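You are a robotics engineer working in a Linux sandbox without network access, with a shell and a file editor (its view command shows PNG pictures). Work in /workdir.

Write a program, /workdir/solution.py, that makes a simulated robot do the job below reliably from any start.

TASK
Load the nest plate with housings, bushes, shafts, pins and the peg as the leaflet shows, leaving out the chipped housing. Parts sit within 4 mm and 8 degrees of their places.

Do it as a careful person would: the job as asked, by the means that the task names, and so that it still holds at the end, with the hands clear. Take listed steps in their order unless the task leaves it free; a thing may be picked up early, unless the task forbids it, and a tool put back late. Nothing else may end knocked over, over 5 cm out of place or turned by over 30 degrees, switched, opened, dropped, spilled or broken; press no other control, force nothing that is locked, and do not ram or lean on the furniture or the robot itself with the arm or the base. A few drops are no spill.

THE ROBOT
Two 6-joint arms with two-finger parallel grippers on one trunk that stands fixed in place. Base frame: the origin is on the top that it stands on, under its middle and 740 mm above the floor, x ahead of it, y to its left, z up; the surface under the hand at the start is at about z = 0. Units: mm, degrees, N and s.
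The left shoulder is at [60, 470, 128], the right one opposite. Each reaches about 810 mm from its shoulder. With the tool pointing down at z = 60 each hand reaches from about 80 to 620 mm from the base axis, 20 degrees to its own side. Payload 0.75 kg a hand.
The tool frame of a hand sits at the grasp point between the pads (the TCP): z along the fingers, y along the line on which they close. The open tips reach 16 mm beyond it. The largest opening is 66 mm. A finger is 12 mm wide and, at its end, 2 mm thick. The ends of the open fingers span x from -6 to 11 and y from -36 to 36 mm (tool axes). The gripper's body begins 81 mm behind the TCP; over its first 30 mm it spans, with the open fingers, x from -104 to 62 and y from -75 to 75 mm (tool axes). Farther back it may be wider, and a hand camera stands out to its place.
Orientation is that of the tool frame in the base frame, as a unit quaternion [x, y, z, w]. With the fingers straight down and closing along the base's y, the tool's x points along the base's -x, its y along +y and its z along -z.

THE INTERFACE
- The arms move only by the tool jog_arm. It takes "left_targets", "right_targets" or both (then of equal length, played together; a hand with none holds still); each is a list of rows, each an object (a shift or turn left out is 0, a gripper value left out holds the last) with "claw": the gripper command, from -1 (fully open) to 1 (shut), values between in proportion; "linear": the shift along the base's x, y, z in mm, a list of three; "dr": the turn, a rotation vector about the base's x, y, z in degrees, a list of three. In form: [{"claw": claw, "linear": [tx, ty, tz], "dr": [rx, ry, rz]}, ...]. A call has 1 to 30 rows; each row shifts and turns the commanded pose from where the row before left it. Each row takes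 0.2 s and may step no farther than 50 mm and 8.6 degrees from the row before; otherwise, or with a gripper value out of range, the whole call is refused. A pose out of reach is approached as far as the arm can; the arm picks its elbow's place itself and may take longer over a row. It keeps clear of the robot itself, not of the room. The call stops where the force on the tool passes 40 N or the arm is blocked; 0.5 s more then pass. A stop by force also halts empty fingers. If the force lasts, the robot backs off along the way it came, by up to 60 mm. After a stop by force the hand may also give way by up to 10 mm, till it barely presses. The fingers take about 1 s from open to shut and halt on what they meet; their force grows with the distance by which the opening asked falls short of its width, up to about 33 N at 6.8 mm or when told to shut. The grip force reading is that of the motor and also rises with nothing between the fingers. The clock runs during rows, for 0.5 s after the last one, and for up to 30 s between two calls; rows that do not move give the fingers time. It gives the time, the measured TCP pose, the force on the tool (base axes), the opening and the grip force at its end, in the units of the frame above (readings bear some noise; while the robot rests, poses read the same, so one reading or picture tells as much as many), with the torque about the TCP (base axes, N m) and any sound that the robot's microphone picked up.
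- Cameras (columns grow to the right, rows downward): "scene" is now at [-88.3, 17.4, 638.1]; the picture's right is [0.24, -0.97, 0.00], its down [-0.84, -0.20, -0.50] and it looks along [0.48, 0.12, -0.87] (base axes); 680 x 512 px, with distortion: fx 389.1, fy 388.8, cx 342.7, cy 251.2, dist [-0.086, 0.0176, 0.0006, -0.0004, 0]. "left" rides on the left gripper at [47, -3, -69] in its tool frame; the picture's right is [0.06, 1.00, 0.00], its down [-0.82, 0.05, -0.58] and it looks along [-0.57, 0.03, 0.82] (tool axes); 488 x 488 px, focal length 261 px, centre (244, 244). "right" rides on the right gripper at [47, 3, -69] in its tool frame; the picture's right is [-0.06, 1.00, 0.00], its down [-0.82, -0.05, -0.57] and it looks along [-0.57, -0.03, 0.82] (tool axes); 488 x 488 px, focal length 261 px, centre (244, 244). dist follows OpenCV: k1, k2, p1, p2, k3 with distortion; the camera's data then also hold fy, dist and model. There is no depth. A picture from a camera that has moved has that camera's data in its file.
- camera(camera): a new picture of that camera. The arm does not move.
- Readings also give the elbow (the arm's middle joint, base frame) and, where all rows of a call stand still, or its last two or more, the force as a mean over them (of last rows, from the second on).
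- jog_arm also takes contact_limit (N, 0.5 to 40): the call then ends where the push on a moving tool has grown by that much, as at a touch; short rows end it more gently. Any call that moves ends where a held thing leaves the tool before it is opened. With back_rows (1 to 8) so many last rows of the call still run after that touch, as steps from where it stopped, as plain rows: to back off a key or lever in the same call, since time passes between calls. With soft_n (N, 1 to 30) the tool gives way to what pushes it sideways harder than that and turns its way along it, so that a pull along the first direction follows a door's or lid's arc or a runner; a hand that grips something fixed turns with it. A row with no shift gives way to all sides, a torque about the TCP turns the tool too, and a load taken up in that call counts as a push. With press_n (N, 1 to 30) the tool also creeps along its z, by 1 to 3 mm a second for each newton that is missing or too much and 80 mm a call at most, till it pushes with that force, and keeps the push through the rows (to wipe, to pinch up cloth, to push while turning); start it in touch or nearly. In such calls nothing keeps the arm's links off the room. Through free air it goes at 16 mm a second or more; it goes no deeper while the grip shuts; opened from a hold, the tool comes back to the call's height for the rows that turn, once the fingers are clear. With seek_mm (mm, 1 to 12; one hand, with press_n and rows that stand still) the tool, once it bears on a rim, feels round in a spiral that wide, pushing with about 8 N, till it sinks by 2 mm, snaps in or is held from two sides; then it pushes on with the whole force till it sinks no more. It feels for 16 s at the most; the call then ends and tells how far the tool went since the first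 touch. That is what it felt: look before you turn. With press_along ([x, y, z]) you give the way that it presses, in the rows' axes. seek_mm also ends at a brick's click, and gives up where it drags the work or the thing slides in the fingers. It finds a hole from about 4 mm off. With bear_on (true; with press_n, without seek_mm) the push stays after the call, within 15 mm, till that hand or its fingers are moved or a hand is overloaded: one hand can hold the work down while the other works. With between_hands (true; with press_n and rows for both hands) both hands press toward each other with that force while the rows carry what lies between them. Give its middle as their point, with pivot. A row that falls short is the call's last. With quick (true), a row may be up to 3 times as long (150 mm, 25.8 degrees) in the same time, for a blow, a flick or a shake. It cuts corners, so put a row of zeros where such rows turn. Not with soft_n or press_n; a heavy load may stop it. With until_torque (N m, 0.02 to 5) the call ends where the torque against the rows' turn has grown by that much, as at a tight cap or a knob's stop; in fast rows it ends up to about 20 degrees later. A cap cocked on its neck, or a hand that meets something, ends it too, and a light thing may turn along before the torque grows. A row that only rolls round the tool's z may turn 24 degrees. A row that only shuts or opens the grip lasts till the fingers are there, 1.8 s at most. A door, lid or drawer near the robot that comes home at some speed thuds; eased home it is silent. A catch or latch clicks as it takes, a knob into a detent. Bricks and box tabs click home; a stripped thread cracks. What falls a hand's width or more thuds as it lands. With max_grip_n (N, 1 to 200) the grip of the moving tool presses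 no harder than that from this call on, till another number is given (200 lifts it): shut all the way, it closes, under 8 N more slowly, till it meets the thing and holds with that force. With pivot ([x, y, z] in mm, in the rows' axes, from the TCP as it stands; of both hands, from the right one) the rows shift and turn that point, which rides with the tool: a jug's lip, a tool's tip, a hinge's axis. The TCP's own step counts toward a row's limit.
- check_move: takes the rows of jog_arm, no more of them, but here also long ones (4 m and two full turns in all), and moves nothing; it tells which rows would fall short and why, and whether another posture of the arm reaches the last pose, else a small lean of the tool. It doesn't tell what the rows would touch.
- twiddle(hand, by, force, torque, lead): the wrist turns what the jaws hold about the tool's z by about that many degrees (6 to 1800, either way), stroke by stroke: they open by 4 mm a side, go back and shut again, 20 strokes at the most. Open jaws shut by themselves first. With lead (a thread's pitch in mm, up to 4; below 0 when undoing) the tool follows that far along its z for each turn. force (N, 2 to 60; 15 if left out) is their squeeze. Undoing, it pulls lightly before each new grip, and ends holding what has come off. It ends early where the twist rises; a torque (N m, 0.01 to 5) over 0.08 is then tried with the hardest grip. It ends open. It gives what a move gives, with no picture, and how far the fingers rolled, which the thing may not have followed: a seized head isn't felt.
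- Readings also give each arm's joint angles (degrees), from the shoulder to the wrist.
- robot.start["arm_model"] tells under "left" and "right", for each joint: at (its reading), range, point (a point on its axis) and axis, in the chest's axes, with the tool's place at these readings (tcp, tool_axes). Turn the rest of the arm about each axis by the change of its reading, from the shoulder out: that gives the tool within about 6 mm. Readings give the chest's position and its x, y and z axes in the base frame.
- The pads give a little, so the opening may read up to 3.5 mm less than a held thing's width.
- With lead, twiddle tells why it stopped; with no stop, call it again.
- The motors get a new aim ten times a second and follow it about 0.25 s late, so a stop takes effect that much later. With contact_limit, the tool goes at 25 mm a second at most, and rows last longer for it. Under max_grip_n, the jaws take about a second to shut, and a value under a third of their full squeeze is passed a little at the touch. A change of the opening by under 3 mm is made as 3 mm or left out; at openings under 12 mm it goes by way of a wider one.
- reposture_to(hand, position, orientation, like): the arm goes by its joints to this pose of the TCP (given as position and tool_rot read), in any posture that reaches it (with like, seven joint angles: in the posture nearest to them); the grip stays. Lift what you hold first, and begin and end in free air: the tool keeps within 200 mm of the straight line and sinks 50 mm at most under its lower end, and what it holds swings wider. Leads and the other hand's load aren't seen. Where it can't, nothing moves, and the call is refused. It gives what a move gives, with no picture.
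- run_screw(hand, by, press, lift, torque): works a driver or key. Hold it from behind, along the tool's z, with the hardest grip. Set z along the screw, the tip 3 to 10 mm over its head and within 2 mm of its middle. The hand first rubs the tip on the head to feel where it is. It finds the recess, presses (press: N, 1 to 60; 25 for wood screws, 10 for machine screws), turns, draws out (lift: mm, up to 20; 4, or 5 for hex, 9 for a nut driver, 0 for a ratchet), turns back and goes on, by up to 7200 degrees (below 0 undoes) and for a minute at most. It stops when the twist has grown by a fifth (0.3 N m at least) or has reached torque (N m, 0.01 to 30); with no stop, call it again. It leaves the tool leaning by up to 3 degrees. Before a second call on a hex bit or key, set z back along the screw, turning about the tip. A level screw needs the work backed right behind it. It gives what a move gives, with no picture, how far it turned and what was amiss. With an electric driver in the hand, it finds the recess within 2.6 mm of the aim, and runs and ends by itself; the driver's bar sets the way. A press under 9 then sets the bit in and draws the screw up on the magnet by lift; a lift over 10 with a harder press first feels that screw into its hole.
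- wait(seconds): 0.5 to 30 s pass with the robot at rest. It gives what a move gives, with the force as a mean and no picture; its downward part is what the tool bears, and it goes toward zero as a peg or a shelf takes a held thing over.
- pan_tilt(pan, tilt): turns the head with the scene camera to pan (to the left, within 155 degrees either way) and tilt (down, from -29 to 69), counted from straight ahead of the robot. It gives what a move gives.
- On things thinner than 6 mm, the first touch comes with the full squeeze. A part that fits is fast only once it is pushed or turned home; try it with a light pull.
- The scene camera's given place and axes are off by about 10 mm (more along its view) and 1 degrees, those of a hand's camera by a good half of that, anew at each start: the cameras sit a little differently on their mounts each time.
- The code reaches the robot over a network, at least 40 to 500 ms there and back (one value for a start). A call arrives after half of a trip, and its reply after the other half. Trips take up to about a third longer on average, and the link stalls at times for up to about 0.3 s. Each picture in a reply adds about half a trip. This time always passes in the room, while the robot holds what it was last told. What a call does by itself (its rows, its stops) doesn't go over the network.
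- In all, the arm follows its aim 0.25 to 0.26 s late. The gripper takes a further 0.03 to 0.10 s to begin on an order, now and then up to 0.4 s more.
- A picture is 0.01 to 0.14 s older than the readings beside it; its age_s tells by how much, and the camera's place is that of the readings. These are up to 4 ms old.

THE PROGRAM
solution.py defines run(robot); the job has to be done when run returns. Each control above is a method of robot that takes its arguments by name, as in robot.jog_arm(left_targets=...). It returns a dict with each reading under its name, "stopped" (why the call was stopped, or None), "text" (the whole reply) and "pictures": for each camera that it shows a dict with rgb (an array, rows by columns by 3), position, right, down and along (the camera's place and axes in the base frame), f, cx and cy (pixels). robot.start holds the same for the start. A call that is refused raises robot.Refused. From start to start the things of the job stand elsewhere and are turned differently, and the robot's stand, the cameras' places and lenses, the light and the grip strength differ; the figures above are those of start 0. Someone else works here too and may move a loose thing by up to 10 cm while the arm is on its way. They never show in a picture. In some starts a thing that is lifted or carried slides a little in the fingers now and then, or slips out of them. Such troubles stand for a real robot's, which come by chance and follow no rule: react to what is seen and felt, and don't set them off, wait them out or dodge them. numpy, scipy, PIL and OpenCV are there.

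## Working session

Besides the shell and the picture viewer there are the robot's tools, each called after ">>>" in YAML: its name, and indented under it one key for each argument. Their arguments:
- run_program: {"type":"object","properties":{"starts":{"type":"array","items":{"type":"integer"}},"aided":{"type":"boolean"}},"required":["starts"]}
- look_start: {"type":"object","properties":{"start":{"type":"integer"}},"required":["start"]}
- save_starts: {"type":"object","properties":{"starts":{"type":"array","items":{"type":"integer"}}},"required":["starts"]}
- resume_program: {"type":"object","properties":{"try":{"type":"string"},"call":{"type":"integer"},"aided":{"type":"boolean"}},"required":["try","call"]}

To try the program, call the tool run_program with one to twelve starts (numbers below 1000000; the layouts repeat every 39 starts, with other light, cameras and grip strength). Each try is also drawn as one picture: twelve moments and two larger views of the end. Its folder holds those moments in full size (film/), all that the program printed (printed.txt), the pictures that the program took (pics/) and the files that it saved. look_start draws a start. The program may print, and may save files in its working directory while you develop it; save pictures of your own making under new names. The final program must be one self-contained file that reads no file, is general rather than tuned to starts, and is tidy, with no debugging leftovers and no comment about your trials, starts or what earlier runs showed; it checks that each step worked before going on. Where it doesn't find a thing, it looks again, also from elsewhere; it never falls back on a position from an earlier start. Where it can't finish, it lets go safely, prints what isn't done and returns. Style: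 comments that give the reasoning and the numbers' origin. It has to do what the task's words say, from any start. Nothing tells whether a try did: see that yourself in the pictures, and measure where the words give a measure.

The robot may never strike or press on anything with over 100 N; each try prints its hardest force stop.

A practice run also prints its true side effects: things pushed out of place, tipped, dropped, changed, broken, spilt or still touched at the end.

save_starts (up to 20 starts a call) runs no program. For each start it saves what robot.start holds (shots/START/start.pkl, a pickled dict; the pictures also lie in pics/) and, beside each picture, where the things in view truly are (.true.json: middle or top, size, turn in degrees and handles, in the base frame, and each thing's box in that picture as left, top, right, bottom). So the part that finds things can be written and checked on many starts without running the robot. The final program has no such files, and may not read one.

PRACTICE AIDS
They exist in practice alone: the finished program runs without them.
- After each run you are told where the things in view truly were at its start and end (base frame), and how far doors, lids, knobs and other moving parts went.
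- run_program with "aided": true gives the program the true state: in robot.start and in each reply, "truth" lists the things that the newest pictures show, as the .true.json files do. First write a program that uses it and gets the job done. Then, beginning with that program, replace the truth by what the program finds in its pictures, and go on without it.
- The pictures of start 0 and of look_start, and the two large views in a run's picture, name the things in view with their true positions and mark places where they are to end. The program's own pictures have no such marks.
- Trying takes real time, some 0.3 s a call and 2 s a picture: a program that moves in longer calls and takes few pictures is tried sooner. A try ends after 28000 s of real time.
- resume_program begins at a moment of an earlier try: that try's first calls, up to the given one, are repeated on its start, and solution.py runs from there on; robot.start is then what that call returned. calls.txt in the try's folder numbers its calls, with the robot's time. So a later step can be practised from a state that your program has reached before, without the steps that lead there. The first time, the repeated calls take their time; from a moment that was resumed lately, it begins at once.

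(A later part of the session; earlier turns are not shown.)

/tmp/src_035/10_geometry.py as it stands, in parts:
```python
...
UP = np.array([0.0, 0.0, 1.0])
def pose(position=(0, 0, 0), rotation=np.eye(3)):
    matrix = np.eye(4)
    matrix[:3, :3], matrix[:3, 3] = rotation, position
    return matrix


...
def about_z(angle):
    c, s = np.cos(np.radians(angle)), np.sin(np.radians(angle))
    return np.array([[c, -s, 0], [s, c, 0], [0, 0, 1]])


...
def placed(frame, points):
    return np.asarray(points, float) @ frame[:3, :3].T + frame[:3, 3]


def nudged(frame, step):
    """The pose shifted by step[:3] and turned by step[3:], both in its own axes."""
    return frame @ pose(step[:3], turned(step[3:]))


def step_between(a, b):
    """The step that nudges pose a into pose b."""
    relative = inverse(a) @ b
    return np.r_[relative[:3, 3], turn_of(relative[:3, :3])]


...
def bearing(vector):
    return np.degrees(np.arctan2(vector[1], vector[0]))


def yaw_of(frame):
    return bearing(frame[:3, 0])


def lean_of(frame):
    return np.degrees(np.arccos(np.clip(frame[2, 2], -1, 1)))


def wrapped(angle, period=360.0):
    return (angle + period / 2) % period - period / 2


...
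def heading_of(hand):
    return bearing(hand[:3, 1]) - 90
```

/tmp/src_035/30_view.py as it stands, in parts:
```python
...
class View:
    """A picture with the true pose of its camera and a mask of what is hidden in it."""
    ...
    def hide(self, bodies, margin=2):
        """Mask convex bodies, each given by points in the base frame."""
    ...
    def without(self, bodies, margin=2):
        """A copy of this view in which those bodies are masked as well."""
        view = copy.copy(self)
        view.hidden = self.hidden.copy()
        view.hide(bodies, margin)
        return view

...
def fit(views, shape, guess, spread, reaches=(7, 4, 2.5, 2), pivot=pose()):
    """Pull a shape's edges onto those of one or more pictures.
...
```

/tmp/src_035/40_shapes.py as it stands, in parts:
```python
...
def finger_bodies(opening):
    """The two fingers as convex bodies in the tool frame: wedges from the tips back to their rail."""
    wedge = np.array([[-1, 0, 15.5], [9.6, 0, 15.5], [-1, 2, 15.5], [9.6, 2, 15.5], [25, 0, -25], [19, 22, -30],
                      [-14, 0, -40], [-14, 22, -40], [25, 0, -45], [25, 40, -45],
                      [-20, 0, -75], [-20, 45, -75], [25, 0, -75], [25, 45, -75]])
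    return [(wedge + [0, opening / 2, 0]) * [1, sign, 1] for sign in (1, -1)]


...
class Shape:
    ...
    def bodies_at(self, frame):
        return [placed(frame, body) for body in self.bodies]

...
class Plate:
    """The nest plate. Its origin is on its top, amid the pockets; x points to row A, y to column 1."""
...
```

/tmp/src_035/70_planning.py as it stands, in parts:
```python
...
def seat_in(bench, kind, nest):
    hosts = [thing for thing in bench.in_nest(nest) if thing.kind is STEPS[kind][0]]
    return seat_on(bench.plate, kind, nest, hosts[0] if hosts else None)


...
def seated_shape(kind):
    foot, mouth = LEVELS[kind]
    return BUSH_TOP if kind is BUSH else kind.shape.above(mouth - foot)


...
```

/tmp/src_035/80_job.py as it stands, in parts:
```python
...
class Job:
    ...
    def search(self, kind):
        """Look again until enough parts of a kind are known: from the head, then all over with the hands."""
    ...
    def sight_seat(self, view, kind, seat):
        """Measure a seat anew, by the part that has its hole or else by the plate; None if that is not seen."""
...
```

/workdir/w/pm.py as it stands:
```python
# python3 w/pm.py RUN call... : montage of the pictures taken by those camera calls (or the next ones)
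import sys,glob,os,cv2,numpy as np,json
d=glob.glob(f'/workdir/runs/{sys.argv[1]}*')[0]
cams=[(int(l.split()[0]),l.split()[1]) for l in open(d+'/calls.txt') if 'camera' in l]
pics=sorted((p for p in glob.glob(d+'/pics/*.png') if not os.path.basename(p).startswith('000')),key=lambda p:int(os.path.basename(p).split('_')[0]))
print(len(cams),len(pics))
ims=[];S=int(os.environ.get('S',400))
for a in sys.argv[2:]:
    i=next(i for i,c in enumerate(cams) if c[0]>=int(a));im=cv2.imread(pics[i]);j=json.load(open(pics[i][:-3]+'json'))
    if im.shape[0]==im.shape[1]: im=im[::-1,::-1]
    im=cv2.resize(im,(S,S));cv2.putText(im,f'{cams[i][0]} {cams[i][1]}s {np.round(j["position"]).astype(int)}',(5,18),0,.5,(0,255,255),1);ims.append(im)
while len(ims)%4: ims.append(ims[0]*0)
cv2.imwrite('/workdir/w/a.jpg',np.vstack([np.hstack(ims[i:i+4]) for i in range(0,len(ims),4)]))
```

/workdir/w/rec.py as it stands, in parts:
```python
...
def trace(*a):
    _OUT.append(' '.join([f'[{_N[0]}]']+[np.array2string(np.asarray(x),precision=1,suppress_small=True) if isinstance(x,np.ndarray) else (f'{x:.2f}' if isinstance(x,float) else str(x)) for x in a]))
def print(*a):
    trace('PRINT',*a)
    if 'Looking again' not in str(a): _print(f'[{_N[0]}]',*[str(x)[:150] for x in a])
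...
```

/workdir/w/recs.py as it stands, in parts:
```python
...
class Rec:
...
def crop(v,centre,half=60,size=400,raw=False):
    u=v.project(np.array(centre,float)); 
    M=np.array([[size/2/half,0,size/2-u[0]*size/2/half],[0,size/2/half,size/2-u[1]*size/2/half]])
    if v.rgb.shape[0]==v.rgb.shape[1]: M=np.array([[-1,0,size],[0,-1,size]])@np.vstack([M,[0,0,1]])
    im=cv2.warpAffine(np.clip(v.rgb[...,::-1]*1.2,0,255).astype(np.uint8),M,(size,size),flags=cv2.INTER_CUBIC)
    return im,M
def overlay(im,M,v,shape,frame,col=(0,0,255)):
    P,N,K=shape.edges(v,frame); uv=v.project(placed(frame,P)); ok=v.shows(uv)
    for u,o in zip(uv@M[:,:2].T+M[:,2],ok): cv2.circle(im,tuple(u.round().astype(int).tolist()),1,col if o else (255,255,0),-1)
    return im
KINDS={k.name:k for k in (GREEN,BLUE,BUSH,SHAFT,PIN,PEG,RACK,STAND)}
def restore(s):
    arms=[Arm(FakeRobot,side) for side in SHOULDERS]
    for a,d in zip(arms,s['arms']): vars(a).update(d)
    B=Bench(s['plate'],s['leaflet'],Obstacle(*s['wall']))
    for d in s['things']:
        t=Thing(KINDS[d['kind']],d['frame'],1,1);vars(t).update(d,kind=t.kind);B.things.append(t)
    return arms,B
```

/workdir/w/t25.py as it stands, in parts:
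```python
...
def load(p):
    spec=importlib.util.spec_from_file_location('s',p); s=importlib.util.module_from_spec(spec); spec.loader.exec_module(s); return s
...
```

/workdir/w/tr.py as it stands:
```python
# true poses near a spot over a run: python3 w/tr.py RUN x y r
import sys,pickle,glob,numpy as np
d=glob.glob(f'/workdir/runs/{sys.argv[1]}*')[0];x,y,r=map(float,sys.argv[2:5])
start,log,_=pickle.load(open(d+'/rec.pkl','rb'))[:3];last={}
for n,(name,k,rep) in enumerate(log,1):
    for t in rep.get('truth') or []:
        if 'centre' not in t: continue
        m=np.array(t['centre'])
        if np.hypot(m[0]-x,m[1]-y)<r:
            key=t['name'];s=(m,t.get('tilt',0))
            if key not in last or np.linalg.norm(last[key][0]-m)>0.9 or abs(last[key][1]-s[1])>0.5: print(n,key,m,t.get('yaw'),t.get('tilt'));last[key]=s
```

```bash
cd /workdir && cat > w/t36.py <<'EOF'
# in aided runs: how do housings truly sit after being seen home?
import sys,pickle,glob,re,numpy as np
rows=[]
for d in sorted(glob.glob('/workdir/runs/0[23]*_start*')):
    try: start,log=pickle.load(open(d+'/rec.pkl','rb'))[:2]
    except Exception: continue
    if not any(r.get('truth') for _,_,r in log[:60]): continue
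    lines=open(d+'/trace.txt').read().split('\n');first=int(re.match(r'\[(\d+)',lines[0]).group(1))
    if first>60: continue
    plunge=None;plan=None
    for l in lines:
        m=re.match(r'\[(\d+)\] +(plunge|wiggled) \[(.*)\]',l)
        if m: plunge=[float(x) for x in m.group(3).split()]
        m=re.match(r'\[(\d+)\] +seen (\w+) housing (\w+) \[(.*?)\] ([\d.]+)',l)
        if m and plunge:
            n=int(m.group(1));T=[t for t in log[n-1][2].get('truth') or [] if t['name']=='printed housing' and t['centre'][2]>20]
            side=list(log[n-1][2]['pictures'])[0];p=[r for _,_,r in log[:n] if side+'_position' in r][-1][side+'_position']
            if T:
                t=min(T,key=lambda t:np.hypot(t['centre'][0]-p[0],t['centre'][1]-p[1]))
                rows.append((d[-12:],n,m.group(2),m.group(3),plunge,[float(x) for x in m.group(4).split()],float(m.group(5)),t['tilt'],t['centre'][2]))
            plunge=None
pickle.dump(rows,open('/tmp/t36.pkl','wb'))
print(len(rows),'tilted',sum(r[7]>0 for r in rows))
for r in rows:
    if r[7]>0 or np.hypot(*r[5][:2])>1.7: print(r)
z=np.array([r[4][2] for r in rows]);print(np.percentile(z,[1,10,50,90,97,99,100]))
print(np.percentile([np.hypot(*r[5][:2]) for r in rows],[50,90,97,99,100]))
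EOF
time python3 w/t36.py
```

```text
Traceback (most recent call last):
  File "/workdir/w/t36.py", line 17, in <module>
    side=list(log[n-1][2]['pictures'])[0];p=[r for _,_,r in log[:n] if side+'_position' in r][-1][side+'_position']
         ~~~~~~~~~~~~~~~~~~~~~~~~~~~~~^^^
IndexError: list index out of range

real	0m6.634s
user	0m3.872s
sys	0m1.908s
```

```bash
cd /workdir && sed -i "s/            n=int(m.group(1));T=/            n=int(m.group(1))\n            if n>len(log) or log[n-1][0]!='camera' or 'scene' in log[n-1][2]['pictures']: continue\n            T=/" w/t36.py && time python3 w/t36.py
```

```text
677 tilted 6
('020_start112', 379, 'green', 'A1', [-0.6, -0.9, 0.9], [0.3, 1.8, -0.2, 0.0, -0.1, 0.0], 1.0, 0, 26.0)
('020_start112', 494, 'green', 'A1', [1.0, 1.0, 1.5], [0.8, 1.6, -0.0, 0.0, -0.0, 0.1], 0.99, 0, 26.0)
('020_start112', 556, 'green', 'A1', [-0.0, 0.1, 0.6], [0.8, 1.7, 0.2, -0.0, -0.0, -0.0], 1.0, 0, 26.0)
('020_start118', 175, 'blue', 'B3', [-0.6, 0.6, 0.8], [2.1, 1.4, -0.0, -0.0, -0.1, -0.0], 0.86, 0, 26.0)
('/020_start77', 102, 'green', 'A3', [1.3, -1.9, 1.6], [-1.2, -1.3, 0.0, -0.0, -0.0, -0.1], 0.93, 0, 24.0)
('/020_start80', 58, 'green', 'A3', [-1.1, 2.2, 2.4], [-0.5, -0.6, 0.0, -0.0, -0.0, 1.8], 0.3, 4, 26.0)
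('/020_start80', 610, 'green', 'A1', [-0.5, 0.2, 1.0], [0.8, -1.6, 0.4, 0.1, 0.0, -0.2], 0.99, 0, 24.0)
('/020_start88', 185, 'blue', 'B1', [-1.4, 1.4, 1.2], [1.0, 1.4, -0.0, -0.0, 0.0, 0.2], 0.9, 0, 26.0)
('028_start301', 112, 'green', 'A3', [-0.6, -2.5, 3.9], [-4.2, 0.2, 0.2, 0.0, 0.1, 3.1], 0.66, 4, 26.0)
('028_start301', 229, 'blue', 'A2', [0.8, 0.5, 2.9], [-0.2, -1.7, 0.0, 0.0, -0.0, -0.2], 0.95, 0, 26.0)
('028_start302', 496, 'green', 'A1', [0.3, -0.5, 0.7], [1.4, -1.0, 0.1, 0.0, 0.0, 0.5], 0.95, 0, 24.0)
('028_start306', 222, 'blue', 'B3', [0.1, 0.9, 1.0], [1.8, 0.4, -0.0, 0.0, 0.0, -0.2], 0.98, 0, 26.0)
('028_start308', 173, 'blue', 'B3', [-0.4, -0.1, 1.7], [0.5, 1.8, 0.0, 0.0, 0.0, -0.0], 0.97, 0, 26.0)
('028_start308', 389, 'green', 'A1', [0.1, -0.2, 1.9], [-1.3, -1.2, 0.2, 0.1, -0.2, 0.1], 0.96, 0, 26.0)
('028_start308', 481, 'green', 'A1', [-1.0, 0.9, 1.4], [-1.3, -1.3, 0.2, 0.1, -0.1, -0.1], 0.99, 0, 26.0)
('028_start308', 520, 'green', 'A1', [-0.4, -0.2, 2.2], [-1.3, -1.1, 0.4, 0.1, -0.1, 0.1], 0.99, 0, 24.0)
('028_start309', 275, 'green', 'A1', [0.6, -0.5, 1.1], [1.9, -0.6, -0.3, -0.2, 0.1, 0.4], 0.94, 0, 24.0)
('028_start309', 394, 'green', 'A1', [-0.6, -1.7, 1.0], [1.6, -1.2, -1.2, -0.2, 0.0, 0.1], 0.86, 0, 24.0)
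('028_start309', 532, 'green', 'A1', [-0.0, -0.1, 1.7], [1.3, -1.1, -0.8, -0.2, 0.0, 0.3], 0.98, 0, 24.0)
('028_start309', 613, 'green', 'A1', [-0.4, 0.1, 0.9], [2.0, -1.2, -0.9, -0.0, -0.0, 0.4], 0.96, 0, 24.0)
('028_start311', 198, 'blue', 'B3', [-0.8, -0.9, 1.7], [-0.4, 1.7, 0.0, 0.1, -0.1, -0.3], 0.89, 0, 26.0)
('028_start311', 485, 'green', 'A1', [1.0, 3.7, 2.8], [1.6, -1.1, -0.4, -0.1, 0.1, 0.2], 0.88, 0, 24.0)
('030_start317', 349, 'green', 'A1', [-0.4, 0.1, 0.5], [-1.7, 0.6, -0.0, -0.0, -0.0, -0.0], 0.99, 0, 26.0)
('030_start321', 155, 'blue', 'B1', [0.4, 0.5, 4.1], [-0.5, -2.1, 0.0, -0.0, -0.0, -1.3], 0.88, 5, 28.0)
('030_start406', 197, 'blue', 'B3', [-0.0, 0.1, 0.1], [1.7, 0.1, 0.1, 0.1, -0.0, -0.3], 0.91, 0, 26.0)
('032_start322', 173, 'blue', 'B3', [-0.5, 1.1, 1.6], [1.7, -0.8, 0.0, 0.0, -0.0, 0.4], 0.85, 0, 26.0)
('032_start322', 306, 'green', 'A1', [0.1, -0.4, 1.5], [-1.3, -1.6, -0.1, 0.0, 0.1, -0.3], 0.89, 0, 26.0)
('032_start324', 169, 'blue', 'B3', [0.9, 1.6, 1.3], [2.2, -0.5, 0.0, 0.0, -0.1, 0.2], 0.91, 0, 26.0)
('032_start328', 109, 'green', 'A3', [-0.1, 0.9, 0.8], [-1.7, 0.4, 0.0, 0.0, -0.1, -0.3], 0.86, 0, 24.0)
('032_start328', 178, 'blue', 'B3', [1.1, 0.1, 0.9], [1.8, -0.7, -0.0, 0.1, 0.1, 2.0], 0.88, 0, 26.0)
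('032_start331', 130, 'blue', 'B1', [2.1, -2.1, 3.4], [-2.4, -1.9, 0.0, -0.0, 0.0, 7.3], 0.74, 5, 28.0)
('034_start334', 288, 'green', 'A1', [0.4, 0.4, -0.2], [-1.9, -0.8, 0.4, 0.1, -0.1, 0.1], 1.0, 0, 26.0)
('034_start334', 487, 'green', 'A1', [-0.7, -0.3, 2.2], [-1.8, -0.7, 0.3, 0.1, -0.1, 0.3], 0.99, 0, 26.0)
('034_start334', 535, 'green', 'A1', [0.5, 1.1, -0.2], [-1.9, -0.7, 0.3, 0.1, -0.1, 0.1], 0.99, 0, 26.0)
('034_start337', 336, 'green', 'A1', [-0.1, -0.6, -0.5], [-1.8, 0.1, 0.0, 0.1, -0.0, 0.1], 0.99, 0, 26.0)
('034_start337', 498, 'green', 'A1', [-0.9, 0.1, 1.1], [-1.9, -1.0, 0.1, 0.1, -0.1, -0.0], 1.0, 0, 26.0)
('034_start337', 536, 'green', 'A1', [-0.4, -0.4, 1.0], [-1.9, -1.0, 0.1, 0.1, -0.1, 0.2], 0.99, 0, 26.0)
('034_start338', 104, 'green', 'A3', [-0.5, 0.2, 0.2], [-1.1, -1.4, 0.0, 0.0, 0.0, -0.0], 0.99, 0, 24.0)
('034_start338', 172, 'blue', 'B3', [1.8, -0.3, 2.1], [0.7, -2.0, -0.0, 0.1, -0.1, 0.3], 0.93, 0, 26.0)
('034_start338', 351, 'green', 'A1', [0.6, -0.1, 1.0], [1.6, -0.7, 0.4, 0.1, 0.1, -0.0], 0.95, 0, 24.0)
('034_start338', 441, 'green', 'A1', [-0.2, 0.3, 3.1], [1.6, -0.8, 0.3, 0.2, 0.0, -0.1], 0.93, 0, 24.0)
('034_start338', 475, 'green', 'A1', [0.6, -0.2, 0.3], [1.7, -0.7, 0.0, 0.1, 0.1, 0.1], 0.97, 0, 24.0)
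('034_start339', 457, 'green', 'A1', [-0.2, 0.1, 1.0], [-1.7, 1.0, -0.0, 0.0, -0.1, -0.2], 0.99, 0, 26.0)
('034_start339', 551, 'green', 'A1', [-0.1, 0.0, 0.4], [-1.9, 1.0, -0.1, 0.0, -0.1, 0.0], 0.99, 0, 26.0)
('034_start340', 321, 'green', 'A1', [-0.9, -0.4, 1.0], [-1.9, -0.2, -0.6, 0.0, -0.1, 0.0], 0.99, 0, 26.0)
('034_start340', 498, 'green', 'A1', [0.1, -0.3, 1.2], [-2.0, -0.2, -0.1, 0.0, -0.1, -0.2], 0.99, 0, 26.0)
('034_start340', 540, 'green', 'A1', [-0.4, 0.0, 0.1], [-2.0, -0.3, -0.1, 0.0, -0.1, 0.0], 0.99, 0, 26.0)
('034_start341', 81, 'green', 'B2', [-0.8, 1.5, 2.5], [1.3, -0.0, 0.0, -0.0, -0.0, -0.5], 0.79, 4, 26.0)
('034_start341', 414, 'green', 'A1', [1.5, 4.5, 1.9], [1.7, -1.0, -0.0, 0.1, 0.0, 0.0], 0.99, 0, 24.0)
('034_start343', 272, 'green', 'A1', [0.8, -0.2, -1.3], [-1.5, -0.9, -0.6, -0.1, 0.1, 0.0], 0.91, 0, 26.0)
('034_start343', 473, 'green', 'A1', [0.4, 0.1, 0.8], [-2.0, -1.5, 0.0, 0.1, -0.1, 0.1], 0.99, 0, 26.0)
('034_start344', 486, 'green', 'A1', [-0.3, 0.4, 1.4], [1.6, 0.8, 0.2, 0.1, 0.1, 0.1], 0.98, 0, 24.0)
('034_start345', 173, 'blue', 'B1', [0.8, -0.3, 0.8], [1.7, -0.4, -0.0, -0.0, -0.0, 0.3], 0.96, 0, 26.0)
('035_start346', 207, 'green', 'A3', [-0.1, 0.4, 0.8], [1.7, 0.2, -0.0, -0.1, 0.0, 0.4], 0.96, 0, 24.0)
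('035_start346', 528, 'green', 'A1', [-0.4, -0.7, 1.0], [1.2, 1.3, -0.1, 0.0, -0.0, 0.0], 1.0, 0, 26.0)
('035_start346', 640, 'green', 'A1', [0.2, 0.0, 1.8], [1.3, 1.6, 0.1, 0.1, -0.0, 0.1], 0.99, 0, 26.0)
('035_start346', 682, 'green', 'A1', [0.1, 0.0, 0.2], [1.1, 1.4, -0.3, 0.0, 0.0, -0.1], 0.99, 0, 26.0)
('035_start347', 270, 'blue', 'B3', [0.5, -0.2, 1.2], [1.8, -0.5, 0.1, 0.1, -0.1, 1.1], 0.88, 0, 26.0)
('035_start348', 109, 'green', 'A3', [-0.4, 0.4, 1.9], [2.3, 0.3, 0.0, 0.0, -0.0, 0.2], 0.88, 4, 26.0)
('035_start348', 310, 'green', 'A1', [0.3, 0.4, 0.0], [1.3, -1.5, -0.3, 0.0, 0.0, -0.0], 0.81, 0, 24.0)
('035_start348', 446, 'green', 'A1', [-0.9, -0.8, -0.7], [1.9, -1.2, -0.9, -0.0, 0.0, 0.5], 0.86, 0, 24.0)
('035_start348', 662, 'green', 'A1', [0.1, -0.3, 1.0], [1.7, -0.9, -1.0, -0.1, 0.0, 0.4], 0.84, 0, 24.0)
('035_start348', 1030, 'green', 'A1', [0.8, -1.5, 12.6], [1.7, -1.2, -1.5, -0.1, -0.0, 0.3], 0.94, 0, 24.0)
('035_start350', 241, 'blue', 'A2', [-0.2, 1.2, 1.3], [1.7, 0.4, -0.0, -0.0, 0.0, 0.2], 0.89, 0, 26.0)
('035_start351', 262, 'blue', 'A2', [-0.5, 0.6, 2.3], [1.5, 1.2, -0.0, 0.0, 0.1, 0.0], 0.89, 0, 26.0)
('035_start352', 222, 'green', 'A3', [0.2, -0.6, 0.2], [2.0, 1.0, 0.0, 0.0, 0.0, 0.3], 0.95, 0, 24.0)
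('035_start352', 310, 'blue', 'B3', [-1.1, -0.0, 0.2], [2.3, 1.3, -0.1, -0.0, -0.0, 1.4], 0.93, 0, 26.0)
('035_start354', 356, 'blue', 'A2', [-1.1, 1.5, 2.1], [1.8, 1.1, 0.0, 0.1, -0.1, 0.1], 0.89, 0, 26.0)
('035_start354', 723, 'green', 'A1', [-0.2, -0.3, 0.8], [1.5, 0.9, 0.3, 0.1, 0.1, 0.0], 0.99, 0, 24.0)
('035_start356', 342, 'blue', 'A2', [0.5, -0.5, 1.6], [-1.2, -1.5, 0.0, 0.0, 0.1, 0.1], 0.97, 0, 26.0)
('035_start356', 597, 'green', 'A1', [-0.1, 0.4, 0.7], [-1.3, -1.3, -0.1, -0.1, -0.0, -0.1], 0.95, 0, 26.0)
[-0.9  0.1  1.2  2.3  2.9  3.4 12.6]
[0.9486833  1.70293864 2.02415384 2.271314   4.20475921]
real	0m6.352s
user	0m5.274s
sys	0m1.069s
```

```bash
cd /workdir && S=488 python3 w/pm.py 035_start348 98 100 102 109 && cat src/30_view.py | sed -n 95,199p
```

```text
381 381
                share = (ramp(abs(wrapped(hue - middle)), tolerance + 3, tolerance - 3)
                         * ramp(saturation, least - 0.08, least + 0.08) * ramp(value, 0.05, 0.09))
            if name == "brass":
                # Polished brass may glare white. Unlike paper and floor, such a patch has brass along its border.
                patches, count = label(value > self.glare)
                borders = (maximum_filter(patches, 7) * (patches == 0)).ravel()
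                brassy = np.bincount(borders, share.ravel(), count + 1) > 0.15 * np.bincount(borders, None, count + 1)
                share = np.maximum(share, brassy[patches] & (patches > 0))
            self.tints[name] = share.astype(np.float32)
        return self.tints[name]

    def edges_near(self, pixels, normals, kinds, reach, tint):
        """Offset along its normal and strength of the best edge within reach of each pixel."""
        steps = np.arange(-reach - 2.5, reach + 2.6, 0.5)
        line = pixels[:, None] + normals[:, None] * steps[:, None]
        slope = 2 * gaussian_filter1d(sample(self.rgb, line), 1.3, axis=1, order=1, mode="nearest")
        response = np.sqrt((slope ** 2).mean(2))
        response[kinds == LIGHTER] = slope[kinds == LIGHTER].mean(2)
        peak = (response >= np.roll(response, 1, 1)) & (response > np.roll(response, -1, 1))
        worth = response * peak * (abs(steps) <= reach)
        if tint:
            share = sample(self.tint(tint), line)
            ends = np.clip(np.roll(share, 4, 1) - np.roll(share, -5, 1), 0, 1)
            worth = np.where((kinds == TINT_ENDS)[:, None], worth * ends, worth)
        # The root keeps a strong edge at the end of the reach from outbidding a fair one close by.
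        best = (np.sqrt(np.maximum(worth, 0)) * np.exp(-0.5 * (steps / reach) ** 2)).argmax(1).clip(1, len(steps) - 2)
        rows = np.arange(len(best))
        a, b, c = (response[rows, best + k] for k in (-1, 0, 1))
        return steps[best] + 0.25 * np.clip((a - c) / np.minimum(a - 2 * b + c, -1e-6), -2, 2), worth[rows, best]


def best_match(view, pattern, guess, ranges):
    """The pose on the bench, within ranges (x, y, yaw) of a guess, where a light and dark pattern fits best.

    Returns it with its correlation. A coarse search is followed by one four times as fine.
    """
    points, light = pattern
    brightness, best = cv2.GaussianBlur(np.minimum(view.rgb.mean(2), 220), (0, 0), 1.5), (guess, -1.0)
    for ranges, steps in ((ranges, (16, 16, 8)), ((16, 16, 8), (4, 4, 2))):
        xs, ys, yaws = (np.arange(-reach, reach + 1, step) for reach, step in zip(ranges, steps))
        middles = grid(xs, ys, [0]) + best[0][:3, 3] * [1, 1, 0]
        for yaw in yaws + yaw_of(best[0]):
            pixels = view.project(middles[:, None] + points @ about_z(yaw).T)
            seen = view.shows(pixels)
            columns, rows = (pixels * seen[..., None]).round().astype(int).transpose(2, 0, 1)
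            count = seen.sum(1, keepdims=True) + 1e-9
            a, b = ((value - (value * seen).sum(1, keepdims=True) / count) * seen
                    for value in (brightness[rows, columns], light))
            scores = (a * b).sum(1) / np.sqrt((a * a).sum(1) * (b * b).sum(1) + 1e-9) * ramp(seen.mean(1), 0.2, 0.6)
            if scores.max() > best[1]:
                best = standing(*middles[scores.argmax()], yaw), scores.max()
    return best


def normals_of(view, frame, points, tangents):
    """Picture normals of a contour; they point outward if it runs anticlockwise seen from above."""
    along = view.project(placed(frame, points + 0.3 * tangents)) - view.project(placed(frame, points))
    return along[:, ::-1] * [-1, 1] / (np.linalg.norm(along, axis=1, keepdims=True) + 1e-9)


Fit = collections.namedtuple("Fit", "frame support count")


def fit(views, shape, guess, spread, reaches=(7, 4, 2.5, 2), pivot=pose()):
    """Pull a shape's edges onto those of one or more pictures.

    spread tells how far the guess may be off along and about the axes of pivot, a pose in the
    shape's frame. support is the share of the count visible edge points that found an edge.
    """
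    # Blur and glare make a part look a little stouter or slimmer. That is fitted too, lest it be taken for depth.
    prior, step = np.diag(1 / np.square(np.r_[spread, shape.swell])), np.zeros(7)

    def frame_at(change):
        return nudged(guess @ pivot, change[:6]) @ inverse(pivot)

    def matched(view, reach):
        """For each edge point: its distance from the picture's edge, that edge's strength, and seven slopes."""
        def pixels_at(change):
            return view.project(placed(frame_at(change), points * (1 + change[6] / 100 * (1 - UP))))

        points, normals, kinds = shape.edges(view, frame_at(step))
        pixels = pixels_at(step)
        offsets, strength = view.edges_near(pixels, normals, kinds, reach, shape.tint)
        slopes = [((pixels_at(step + 0.01 * axis) - pixels) * normals).sum(1) / 0.01 for axis in np.eye(7)]
        seen = view.shows(pixels) & view.shows(pixels + 2 * normals) & view.shows(pixels - 2 * normals)
        return np.stack([-offsets, strength, *slopes], 1)[seen]

    for reach in reaches:
        table = np.vstack([matched(view, reach) for view in views])
        if len(table) < 8:
            return Fit(guess, 0.0, 0)
        miss, strength, slopes = table[:, 0], table[:, 1], table[:, 2:]
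        # Neighbouring points err alike, so a long outline counts as 60 points of 0.5 pixels' scatter.
        trust = ramp(strength, 1.0, 5.0) * 4 * min(1.0, 60 * len(views) / len(table))
        for scale in np.array([0.7, 0.5, 0.35, 0.25, 0.25]) * reach:
            weighted = slopes.T * trust / (1 + (miss / scale) ** 2) ** 2
            change = -np.linalg.solve(weighted @ slopes + prior, weighted @ miss + prior @ step)
            step, miss = step + change, miss + slopes @ change
    return Fit(frame_at(step), float(np.mean((abs(miss) < 1.1) & (strength > 2))), len(table))


def best_fit(views, shape, guesses, *settings):
    return max((fit(views, shape, guess, *settings) for guess in guesses), key=lambda found: found.support)
```

View /workdir/w/a.jpg

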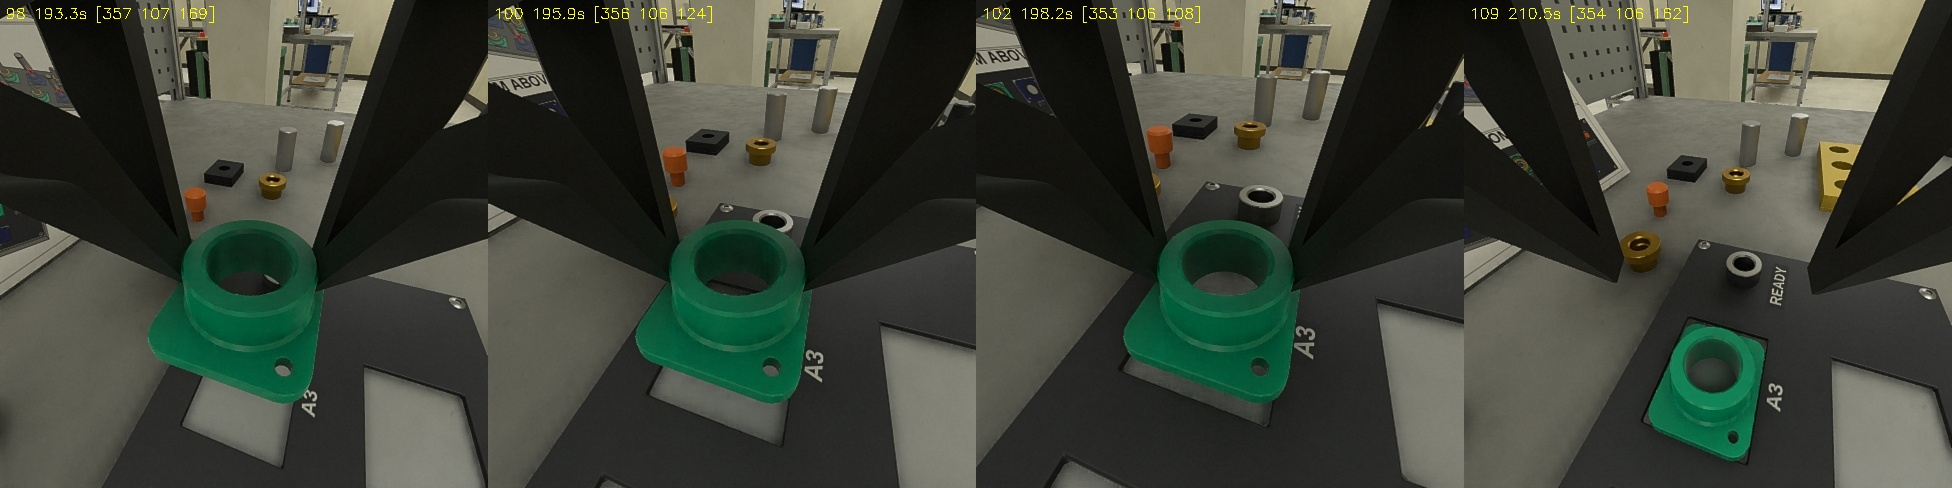

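```bash
cd /workdir && python3 - <<'EOF'
import pickle
start,log,_=pickle.load(open('runs/035_start348/rec.pkl','rb'))[:3]
seen=set()
for _,_,r in log[:200]:
    for t in r.get('truth') or []:
        if t['name'] not in seen: seen.add(t['name']);print(t)
EOF
python3 w/tr.py 034_start341 283 76 300 | grep "housing" | awk '$NF>2' | tail -4; grep -E "housing B2|-> B2" runs/034_start341/trace.txt | cut -c1-140; grep -E "housing B1|-> B1" runs/030_start321/trace.txt | cut -c1-140
```

```text
{'name': 'printed housing', 'centre': [366.0, 357.0, 10.0], 'size': [58.0, 48.0, 20.0], 'yaw': 61.0, 'tilt': 0, 'foot_top_z': [0.0, 20.0]}
{'name': 'flanged bush', 'centre': [411.0, -190.0, 11.0], 'size': [34.0, 34.0, 22.0], 'yaw': 149.0, 'tilt': 0, 'foot_top_z': [0.0, 22.0]}
{'name': 'steel shaft', 'centre': [237.0, -203.0, 38.0], 'size': [16.0, 16.0, 66.0], 'yaw': -88.0, 'tilt': 0, 'foot_top_z': [5.0, 71.0]}
{'name': 'thick pin', 'centre': [353.0, -330.0, 29.0], 'size': [25.0, 25.0, 57.0], 'yaw': 162.0, 'tilt': 0, 'foot_top_z': [0.0, 57.0]}
{'name': 'ready peg', 'centre': [475.0, -110.0, 17.0], 'size': [22.0, 22.0, 34.0], 'yaw': 47.0, 'tilt': 0, 'foot_top_z': [0.0, 34.0]}
{'name': 'chipped housing', 'centre': [445.0, 345.0, 10.0], 'size': [58.0, 48.0, 20.0], 'yaw': -100.0, 'tilt': 0, 'foot_top_z': [0.0, 20.0]}
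{'name': 'pin stand', 'centre': [263.0, -258.0, 10.0], 'size': [170.0, 100.0, 20.0], 'yaw': -88.0, 'tilt': 0, 'foot_top_z': [0.0, 20.0]}
{'name': 'leaflet', 'centre': [663.0, 21.0, 133.0], 'size': [420.0, 193.0, 265.0], 'yaw': -93.0, 'tilt': 0, 'foot_top_z': [0.0, 265.0]}
{'name': 'peg stand', 'centre': [485.0, -215.0, 7.0], 'size': [50.0, 40.0, 14.0], 'yaw': -90.0, 'tilt': 0, 'foot_top_z': [0.0, 14.0]}
250 printed housing [283.  79.  26.] 90.0 4
251 printed housing [283.  79.  26.] 90.0 4
252 printed housing [283.  79.  26.] 90.0 4
253 printed housing [283.  78.  25.] 90.0 3
[55] green housing left [459.9 288.8] -> B2
[57] green housing left [395.5 413.6] -> B2
[81]   seen green housing B2 [ 1.3 -0.   0.  -0.  -0.  -0.5] 0.79 [1.]
[104]   seen green housing B2 [ 2.5 -0.5  0.5  0.  -0.1 -0.7] 0.78 [0.8 1.  1. ]
[236] bush right [493.2 -95.5] -> B2
[307] shaft right [ 307.9 -234.6] -> B2
[338]   seen green housing B2 [ 1.  -0.6 -0.4 -0.1  0.1  0.1] 0.88 [0.5 0.4 0.4]
[338] shaft right [ 327.4 -345.9] -> B2
[420]   seen green housing B2 [-1.   1.5 -0.2 -0.  -0.   0.5] 0.98 [0.3 0.5 0.6]
[464] shaft right [ 308.7 -233.6] -> B2
[608]   seen green housing B2 [-1.   1.6 -0.2 -0.  -0.   0.2] 0.97 [0.4 0.6 0.4]
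[652]   seen green housing B2 [-0.5  1.6  0.2 -0.   0.2  0.2] 0.95 [0.5 0.4 0.4]
[130] blue housing left [368.6 613.1] -> B1
[155]   seen blue housing B1 [-0.5 -2.1  0.  -0.  -0.  -1.3] 0.88 [1.]
[186]   seen blue housing B1 [ 0.  -1.5 -0.2 -0.1 -0.  -1.1] 0.73 [1.  0.5 0.4]
[349]   seen blue housing B1 [ 0.2 -1.2  0.3 -0.  -0.1 -0.6] 0.72 [1.  0.5 0.4]
[451]   seen blue housing B1 [ 0.4 -1.5  0.4 -0.1 -0.1 -0.5] 0.75 [1.  0.5 0.4]
[475] pin left [  77.2 -141.4] -> B1
[573]   seen blue housing B1 [ 0.3 -0.5 -1.6  0.  -0.1 -0. ] 0.83 [0.6 0.4 0.3]
```

```bash
cd /workdir && cat > w/t37.py <<'EOF'
# collect, for every housing placement in aided runs, the three views before, the view after release, state and truth
exec(open('/workdir/w/recs.py').read())
import re,os
out=[]
for d in sorted(glob.glob('/workdir/runs/0[23]*_start*')):
    if not os.path.exists(d+'/states.pkl') or not os.path.exists(d+'/trace.txt') or int(os.path.basename(d)[:3])<20: continue
    try: R=Rec(os.path.basename(d))
    except Exception: continue
    if R.dir!=d or not any(r.get('truth') for _,_,r in R.log[:60]): continue
    lines=open(d+'/trace.txt').read().split('\n');first=int(re.match(r'\[(\d+)',lines[0]).group(1))
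    if first>60: continue
    S=pickle.load(open(d+'/states.pkl','rb'));go=None;held=[];plunge=None
    for l in lines:
        m=re.match(r'\[(\d+)\] (green|blue) housing (left|right) .*-> ([AB]\d)',l)
        if m: go=(int(m.group(1)),m.group(2)+' housing',m.group(4));held=[];plunge=None
        m=re.match(r'\[(\d+)\] +held',l)
        if m: held.append(int(m.group(1)))
        m=re.match(r'\[(\d+)\] +(plunge|wiggled) \[(.*)\]',l)
        if m: plunge=[float(x) for x in m.group(3).split()]
        if re.search('DROP|PRINT|review',l) and 'impossible' not in l: go=None
        m=re.match(r'\[(\d+)\] +seen (\w+) housing (\w+) \[(.*?)\] ([\d.]+)',l)
        if m and go and plunge and m.group(3)==go[2]:
            n=int(m.group(1));s=S[max(k for k in S if k<=go[0])];spot=placed(s['plate'],Plate.NESTS[go[2]])
            T=[t for t in R.log[n-1][2].get('truth') or [] if t['name']=='printed housing' and np.hypot(*(t['centre']-spot)[:2])<15]
            if T: out.append(dict(run=os.path.basename(d),n=n,kind=go[1],nest=go[2],held=held,plunge=plunge,seen=[float(x) for x in m.group(4).split()],sure=float(m.group(5)),truth=T[0],state=s,pic=list(R.log[n-1][2]['pictures'].values())[0],view=R.views[n]))
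            go=None
pickle.dump(out,open('/tmp/t37.pkl','wb'));print(len(out),sum(o['truth']['tilt']>0 for o in out))
EOF
time python3 w/t37.py
```

```text
450 6
real	0m6.348s
user	0m5.246s
sys	0m1.122s
```

```bash
cd /workdir && cat > w/t38.py <<'EOF'
exec(open('/workdir/w/recs.py').read())
from multiprocessing import Pool
D=pickle.load(open('/tmp/t37.pkl','rb'))
def setup(o):
    arms,B=restore(o['state']);_,side,frame,tool,w=o['view'][:5]
    v=View(dict(o['pic'],rgb=cv2.imdecode(o['pic']['rgb'],1)),frame);v.hide([placed(tool,b) for b in finger_bodies(w)])
    kind=KINDS[o['kind']];job=Job.__new__(Job);job.bench=B;seat=seat_in(B,kind,o['nest'])
    seat=job.sight_seat(v.without(kind.shape.bodies_at(seat.frame),3),kind,seat) or seat
    return B,v,kind,seat
def one(i):
    o=D[i];B,v,kind,seat=setup(o);out=[]
    mid=np.vstack(kind.shape.bodies_at(seat.frame)).mean(0)
    v=v.without([b for t in B.things if t.seat for b in t.bodies if np.linalg.norm(t.middle-v.eye)<np.linalg.norm(mid-v.eye)])
    level=fit([v],seated_shape(kind),seat.frame,[1.5,1.5,.3,.2,.2,3],(5,3,2,2),pose(kind.height/2*UP))
    for shape,spread in ((kind.shape,[3,3,2,5,5,3]),(kind.shape,[3,3,.5,5,5,3]),(seated_shape(kind),[3,3,2,5,5,3])):
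        f=fit([v],shape,level.frame,spread,(4,3,2,2),pose(kind.height/2*UP))
        out.append((lean_of(f.frame),f.support,*step_between(seat.frame,f.frame)))
    return level.support,out
if __name__=='__main__':
    R=Pool(2).map(one,range(len(D)),8);pickle.dump(R,open('/tmp/t38.pkl','wb'))
    T=np.array([o['truth']['tilt']>0 for o in D]);A=np.array([r[1] for r in R]);L=np.array([r[0] for r in R])
    np.set_printoptions(precision=2,suppress=True,linewidth=150)
    for k in range(3):
        print('level lean',np.percentile(A[~T,k,0],[50,90,97,99,100]),'z',np.percentile(A[~T,k,4],[0,1,50,90,97,99,100]));print(A[T,k])
    print(L[T],np.percentile(L[~T],[0,1,3,10,50]))
EOF
time python3 w/t38.py
```

```text
level lean [0.71 1.92 2.37 3.14 4.91] z [-0.73 -0.51  0.34  0.76  1.13  1.42  1.72]
[[ 5.68  0.38  1.14 -0.8  -0.08 -3.28 -4.63  2.04]
 [ 4.94  0.81 -4.77  0.19  1.17  0.08  4.94 -0.4 ]
 [ 4.32  0.97 -0.2  -2.06  0.97 -4.31 -0.34 -1.26]
 [ 4.19  0.93 -2.57 -1.82  0.97 -1.89  3.74  7.09]
 [ 0.67  0.87  1.5  -0.78  0.77  0.61  0.28 -0.41]
 [ 4.19  0.93  3.01  0.53  1.05  0.27 -4.18  0.22]]
level lean [0.72 1.9  2.37 3.18 4.91] z [-0.05 -0.04  0.04  0.1   0.15  0.2   0.27]
[[ 5.75  0.36  1.15 -0.76  0.05 -3.27 -4.72  2.05]
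 [ 4.89  0.81 -5.25 -0.12  0.3   0.05  4.89 -0.33]
 [ 4.31  0.97 -0.34 -2.2   0.15 -4.29 -0.38 -1.25]
 [ 4.15  0.93 -2.7  -2.02  0.15 -1.86  3.71  7.09]
 [ 0.65  0.87  1.31 -0.8   0.09  0.61  0.25 -0.41]
 [ 4.26  0.93  2.65  0.42  0.15  0.33 -4.25  0.22]]
level lean [0.69 1.64 2.24 2.75 4.1 ] z [-1.1  -0.57  0.4   0.96  1.39  1.65  1.86]
[[ 5.38  0.36  0.99 -0.77  0.02 -3.06 -4.42  2.04]
 [ 5.34  0.92 -5.08  0.17  0.9   0.01  5.34 -1.29]
 [ 4.32  0.97 -0.2  -2.06  0.97 -4.31 -0.34 -1.26]
 [ 4.16  0.93 -2.57 -1.79  0.97 -1.8   3.75  7.1 ]
 [ 1.06  0.89  1.6  -0.66  0.9   0.93  0.51 -0.76]
 [ 4.03  0.97  3.69  0.63  2.1   0.14 -4.03  0.29]]
[0.3  0.66 0.88 0.74 0.79 0.88] [0.57 0.76 0.81 0.86 0.94]
real	0m11.659s
user	0m21.781s
sys	0m0.928s
```

```bash
cd /workdir && cat > w/t39.py <<'EOF'
exec(open('/workdir/w/recs.py').read())
D=pickle.load(open('/tmp/t37.pkl','rb'))
np.set_printoptions(precision=2,suppress=True,linewidth=150)
rows=[]
for o in D:
    P=o['state']['plate'];c=np.array(o['truth']['centre']);rows.append(np.r_[c[:2]-Plate.NESTS[o['nest']][:2],P[:2,3],yaw_of(P)])
rows=np.array(rows)
print('plate x',np.unique(rows[:,2].round(-1),return_counts=True),'y',np.unique(rows[:,3].round(-1)))
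x0=np.mean((rows[:,0]+25)%50);y0=np.mean((rows[:,1]+0)%50);print(x0,y0,np.std((rows[:,0]+25)%50),np.std(rows[:,1]%50))
E=np.c_[wrapped(rows[:,0]-275.5,50),wrapped(rows[:,1]-26.5,50)]
for nest in Plate.NESTS:
    m=np.array([o['nest']==nest for o in D]);print(nest,m.sum(),E[m].mean(0),E[m].std(0))
out=[]
for o,e in zip(D,E):
    tool=o['view'][3];h=heading_of(tool);tilt=bearing([-tool[2,2],tool[:3,2]@about_z(h)[:,0]])
    R=about_z(h)[:2,:2];seen=about_z(90)[:2,:2]@o['seen'][:2]
    out.append(np.r_[tilt,h,e@R,seen@R,np.array(o['plunge'][:2])@R,o['plunge'][2],o['truth']['tilt'],o['view'][1]=='left'])
out=np.array(out)
for t in (0,15,30):
    m=abs(out[:,0]-t)<7.5;print('tilt',t,m.sum(),'true err ahead/left',out[m,2:4].mean(0),out[m,2:4].std(0),'seen',out[m,4:6].mean(0),'plunge',out[m,6:9].mean(0),out[m,6:9].std(0))
for nest in Plate.NESTS:
    m=np.array([o['nest']==nest for o in D]);print(nest,'tilt',out[m,0].mean().round(),'h',out[m,1].mean().round(),'true',out[m,2:4].mean(0),'seen',out[m,4:6].mean(0),'plunge',out[m,6:9].mean(0))
print(out[out[:,9]>0])
EOF
python3 w/t39.py
```

```text
plate x (array([270., 280., 320., 330.]), array([ 94,  49, 144, 163])) y [-130.  -30.  -20.   20.   30.   70.   80.  120.  130.  170.  180.  220.]
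21.394222222222226 26.772888888888886 24.068992961335965 0.9616065774923481
A1 75 [-0.81 -0.25] [0.73 0.64]
A2 75 [-0.49  0.21] [0.73 0.74]
A3 77 [-0.79  0.84] [0.72 1.23]
B1 75 [ 0.13 -0.39] [0.64 0.68]
B2 73 [0.01 0.5 ] [0.61 0.78]
B3 75 [0.01 0.73] [0.72 0.82]
tilt 0 333 true err ahead/left [-0.29 -0.06] [0.89 0.83] seen [0.02 0.09] plunge [0.04 0.01 1.39] [0.72 0.49 0.78]
tilt 15 81 true err ahead/left [-0.33 -0.08] [1.02 0.8 ] seen [-0.12  0.18] plunge [0.24 0.06 1.23] [0.69 0.58 0.65]
tilt 30 36 true err ahead/left [-0.51  0.06] [1.19 1.19] seen [-0.75  0.33] plunge [0.04 0.03 1.39] [0.91 0.74 1.01]
A1 tilt 1.0 h -28.0 true [-0.53 -0.54] seen [0.02 0.01] plunge [ 0.3  -0.08  1.03]
A2 tilt 4.0 h -46.0 true [-0.39 -0.2 ] seen [0.17 0.18] plunge [-0.05 -0.05  1.71]
A3 tilt 10.0 h -41.0 true [-0.63  0.17] seen [-0.14  0.16] plunge [0.35 0.01 1.12]
B1 tilt 1.0 h -52.0 true [ 0.37 -0.1 ] seen [-0.01  0.05] plunge [-0.05  0.05  1.71]
B2 tilt 2.0 h -72.0 true [-0.47  0.13] seen [-0.06  0.15] plunge [0.26 0.02 0.94]
B3 tilt 11.0 h -90.0 true [-0.27  0.24] seen [-0.39  0.21] plunge [-0.35  0.17  1.63]
[[ -1.09 -15.64  -2.49   6.47   0.71  -0.32  -1.65   1.82   2.4    4.     1.  ]
 [ 31.29 -60.19   3.6   -3.97   3.54  -2.26   1.87  -1.76   3.9    4.     1.  ]
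 [  0.15 -44.97   1.1   -0.18   1.84   1.13  -0.07   0.64   4.1    5.     1.  ]
 [  0.35 -29.34   2.37  -0.85   2.83  -1.16   2.86  -0.8    3.4    5.     1.  ]
 [ -1.   -91.63  -2.52   0.58  -1.3   -0.04  -1.48  -0.84   2.5    4.     1.  ]
 [ 14.61 -75.37  -3.22  -0.86  -2.3    0.29  -0.49  -0.29   1.9    4.     1.  ]]
```

```bash
cd /workdir && cat > w/t40.py <<'EOF'
exec(open('/workdir/w/t38.py').read().split('def one')[0])
def one(i):
    o=D[i];B,v,kind,seat=setup(o);out=[]
    mid=np.vstack(kind.shape.bodies_at(seat.frame)).mean(0)
    v=v.without([b for t in B.things if t.seat for b in t.bodies if np.linalg.norm(t.middle-v.eye)<np.linalg.norm(mid-v.eye)])
    piv=pose(kind.height/2*UP);shape=seated_shape(kind)
    level=fit([v],shape,seat.frame,[1.5,1.5,.3,.2,.2,3],(5,3,2,2),piv)
    # rim poses: shifted toward the raised side
    ways=np.array([[1,0,0],[-1,0,0],[0,1,0],[0,-1,0.]])
    starts=[nudged(seat.frame,np.r_[2.5*w+2*UP,4.5*np.cross(w,UP)]) for w in ways]
    for sh,spread in ((kind.shape,[1.5,1.5,.3,.2,.2,3]),(kind.shape,[1.5,1.5,1,1,1,3]),(kind.shape,[2,2,1,3,3,3]),(shape,[1.5,1.5,1,1,1,3])):
        fs=[fit([v],sh,s,spread,(5,3,2,2),piv) for s in starts];f=max(fs,key=lambda f:f.support)
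        out.append((lean_of(f.frame),f.support,level.support,*step_between(seat.frame,f.frame)))
    return out
if __name__=='__main__':
    A=np.array(Pool(2).map(one,range(len(D)),8));pickle.dump(A,open('/tmp/t40.pkl','wb'))
    T=np.array([o['truth']['tilt']>0 for o in D])
    np.set_printoptions(precision=2,suppress=True,linewidth=150)
    for k in range(A.shape[1]):
        g=A[:,k,1]-A[:,k,2]
        print('level: lean',np.percentile(A[~T,k,0],[50,90,97,99,100]),'gain',np.percentile(g[~T],[50,90,97,99,100]));print(A[T,k])
EOF
time python3 w/t40.py; S=488 python3 w/pm.py 034_start341 81 81 81 81 >/dev/null; python3 - <<'EOF'
exec(open('/workdir/w/t38.py').read().split('def one')[0])
ims=[]
for o in [o for o in D if o['truth']['tilt']>0]:
    B,v,kind,seat=setup(o)
    im,M=crop(v,seat.frame[:3,3]+5*UP,85,420);ims.append(overlay(im,M,v,kind.shape,seat.frame))
cv2.imwrite('/workdir/w/a.jpg',np.vstack([np.hstack(ims[:3]),np.hstack(ims[3:])]))
EOF
```

```text
level: lean [4.45 4.49 4.51 4.52 4.56] gain [-0.1  -0.02  0.02  0.07  0.15]
[[ 4.5   0.43  0.3   4.72 -0.27  2.16 -0.09 -4.5   2.09]
 [ 4.52  0.78  0.66 -4.09  0.57  2.17  0.03  4.52 -0.08]
 [ 4.47  0.97  0.88 -0.04 -1.9   1.97 -4.47 -0.09 -1.25]
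 [ 4.5   0.85  0.74 -2.4  -1.54  2.01  0.19  4.5   6.76]
 [ 4.49  0.91  0.79  3.03 -0.79  2.04  0.   -4.49 -0.18]
 [ 4.49  0.93  0.88  3.45  0.64  2.06  0.01 -4.49  0.24]]
level: lean [2.01 3.19 3.92 4.44 4.82] gain [-0.    0.04  0.07  0.1   0.19]
[[ 4.64  0.42  0.3   4.66 -0.3   2.01  0.01 -4.64  2.12]
 [ 4.83  0.8   0.66 -4.    0.64  2.44  0.08  4.83 -0.31]
 [ 3.67  0.99  0.88  0.04 -1.82  1.9  -3.51 -1.08 -1.21]
 [ 3.91  0.96  0.74 -2.28 -1.6   2.17 -2.36  3.11  7.06]
 [ 4.4   0.89  0.79  3.   -0.79  1.96 -0.34 -4.38 -0.19]
 [ 4.36  0.91  0.88  3.38  0.63  1.91  0.16 -4.35  0.21]]
level: lean [0.91 2.09 2.88 3.48 4.44] gain [0.01 0.06 0.09 0.11 0.26]
[[ 8.3   0.63  0.3   6.48 -0.21  2.22 -1.07 -8.24  2.43]
 [ 5.32  0.82  0.66 -4.18  0.55  2.38 -0.08  5.32 -0.72]
 [ 4.33  0.98  0.88  0.03 -1.86  2.14 -4.31 -0.36 -1.25]
 [ 4.25  0.95  0.74 -2.36 -1.53  2.16 -1.98  3.76  6.96]
 [ 4.27  0.9   0.79  3.02 -0.8   2.01 -0.63 -4.22 -0.19]
 [ 1.26  0.93  0.88  2.78  0.55  1.71  0.13 -1.25  0.26]]
level: lean [1.96 3.09 3.75 4.14 5.21] gain [0.   0.04 0.08 0.1  0.19]
[[ 4.73  0.37  0.3   3.25 -0.23  2.01 -0.05 -4.73  2.11]
 [ 5.38  0.93  0.66 -4.28  0.63  2.32 -0.05  5.38 -1.22]
 [ 3.67  0.99  0.88  0.05 -1.81  1.9  -3.51 -1.08 -1.21]
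 [ 3.87  0.96  0.74 -2.29 -1.57  2.17 -2.29  3.13  7.07]
 [ 4.29  0.97  0.79  3.06 -0.8   1.99 -0.18 -4.29 -0.16]
 [ 4.17  0.95  0.88  3.77  0.64  2.29  0.09 -4.17  0.31]]
real	0m33.840s
user	1m5.149s
sys	0m1.303s
```

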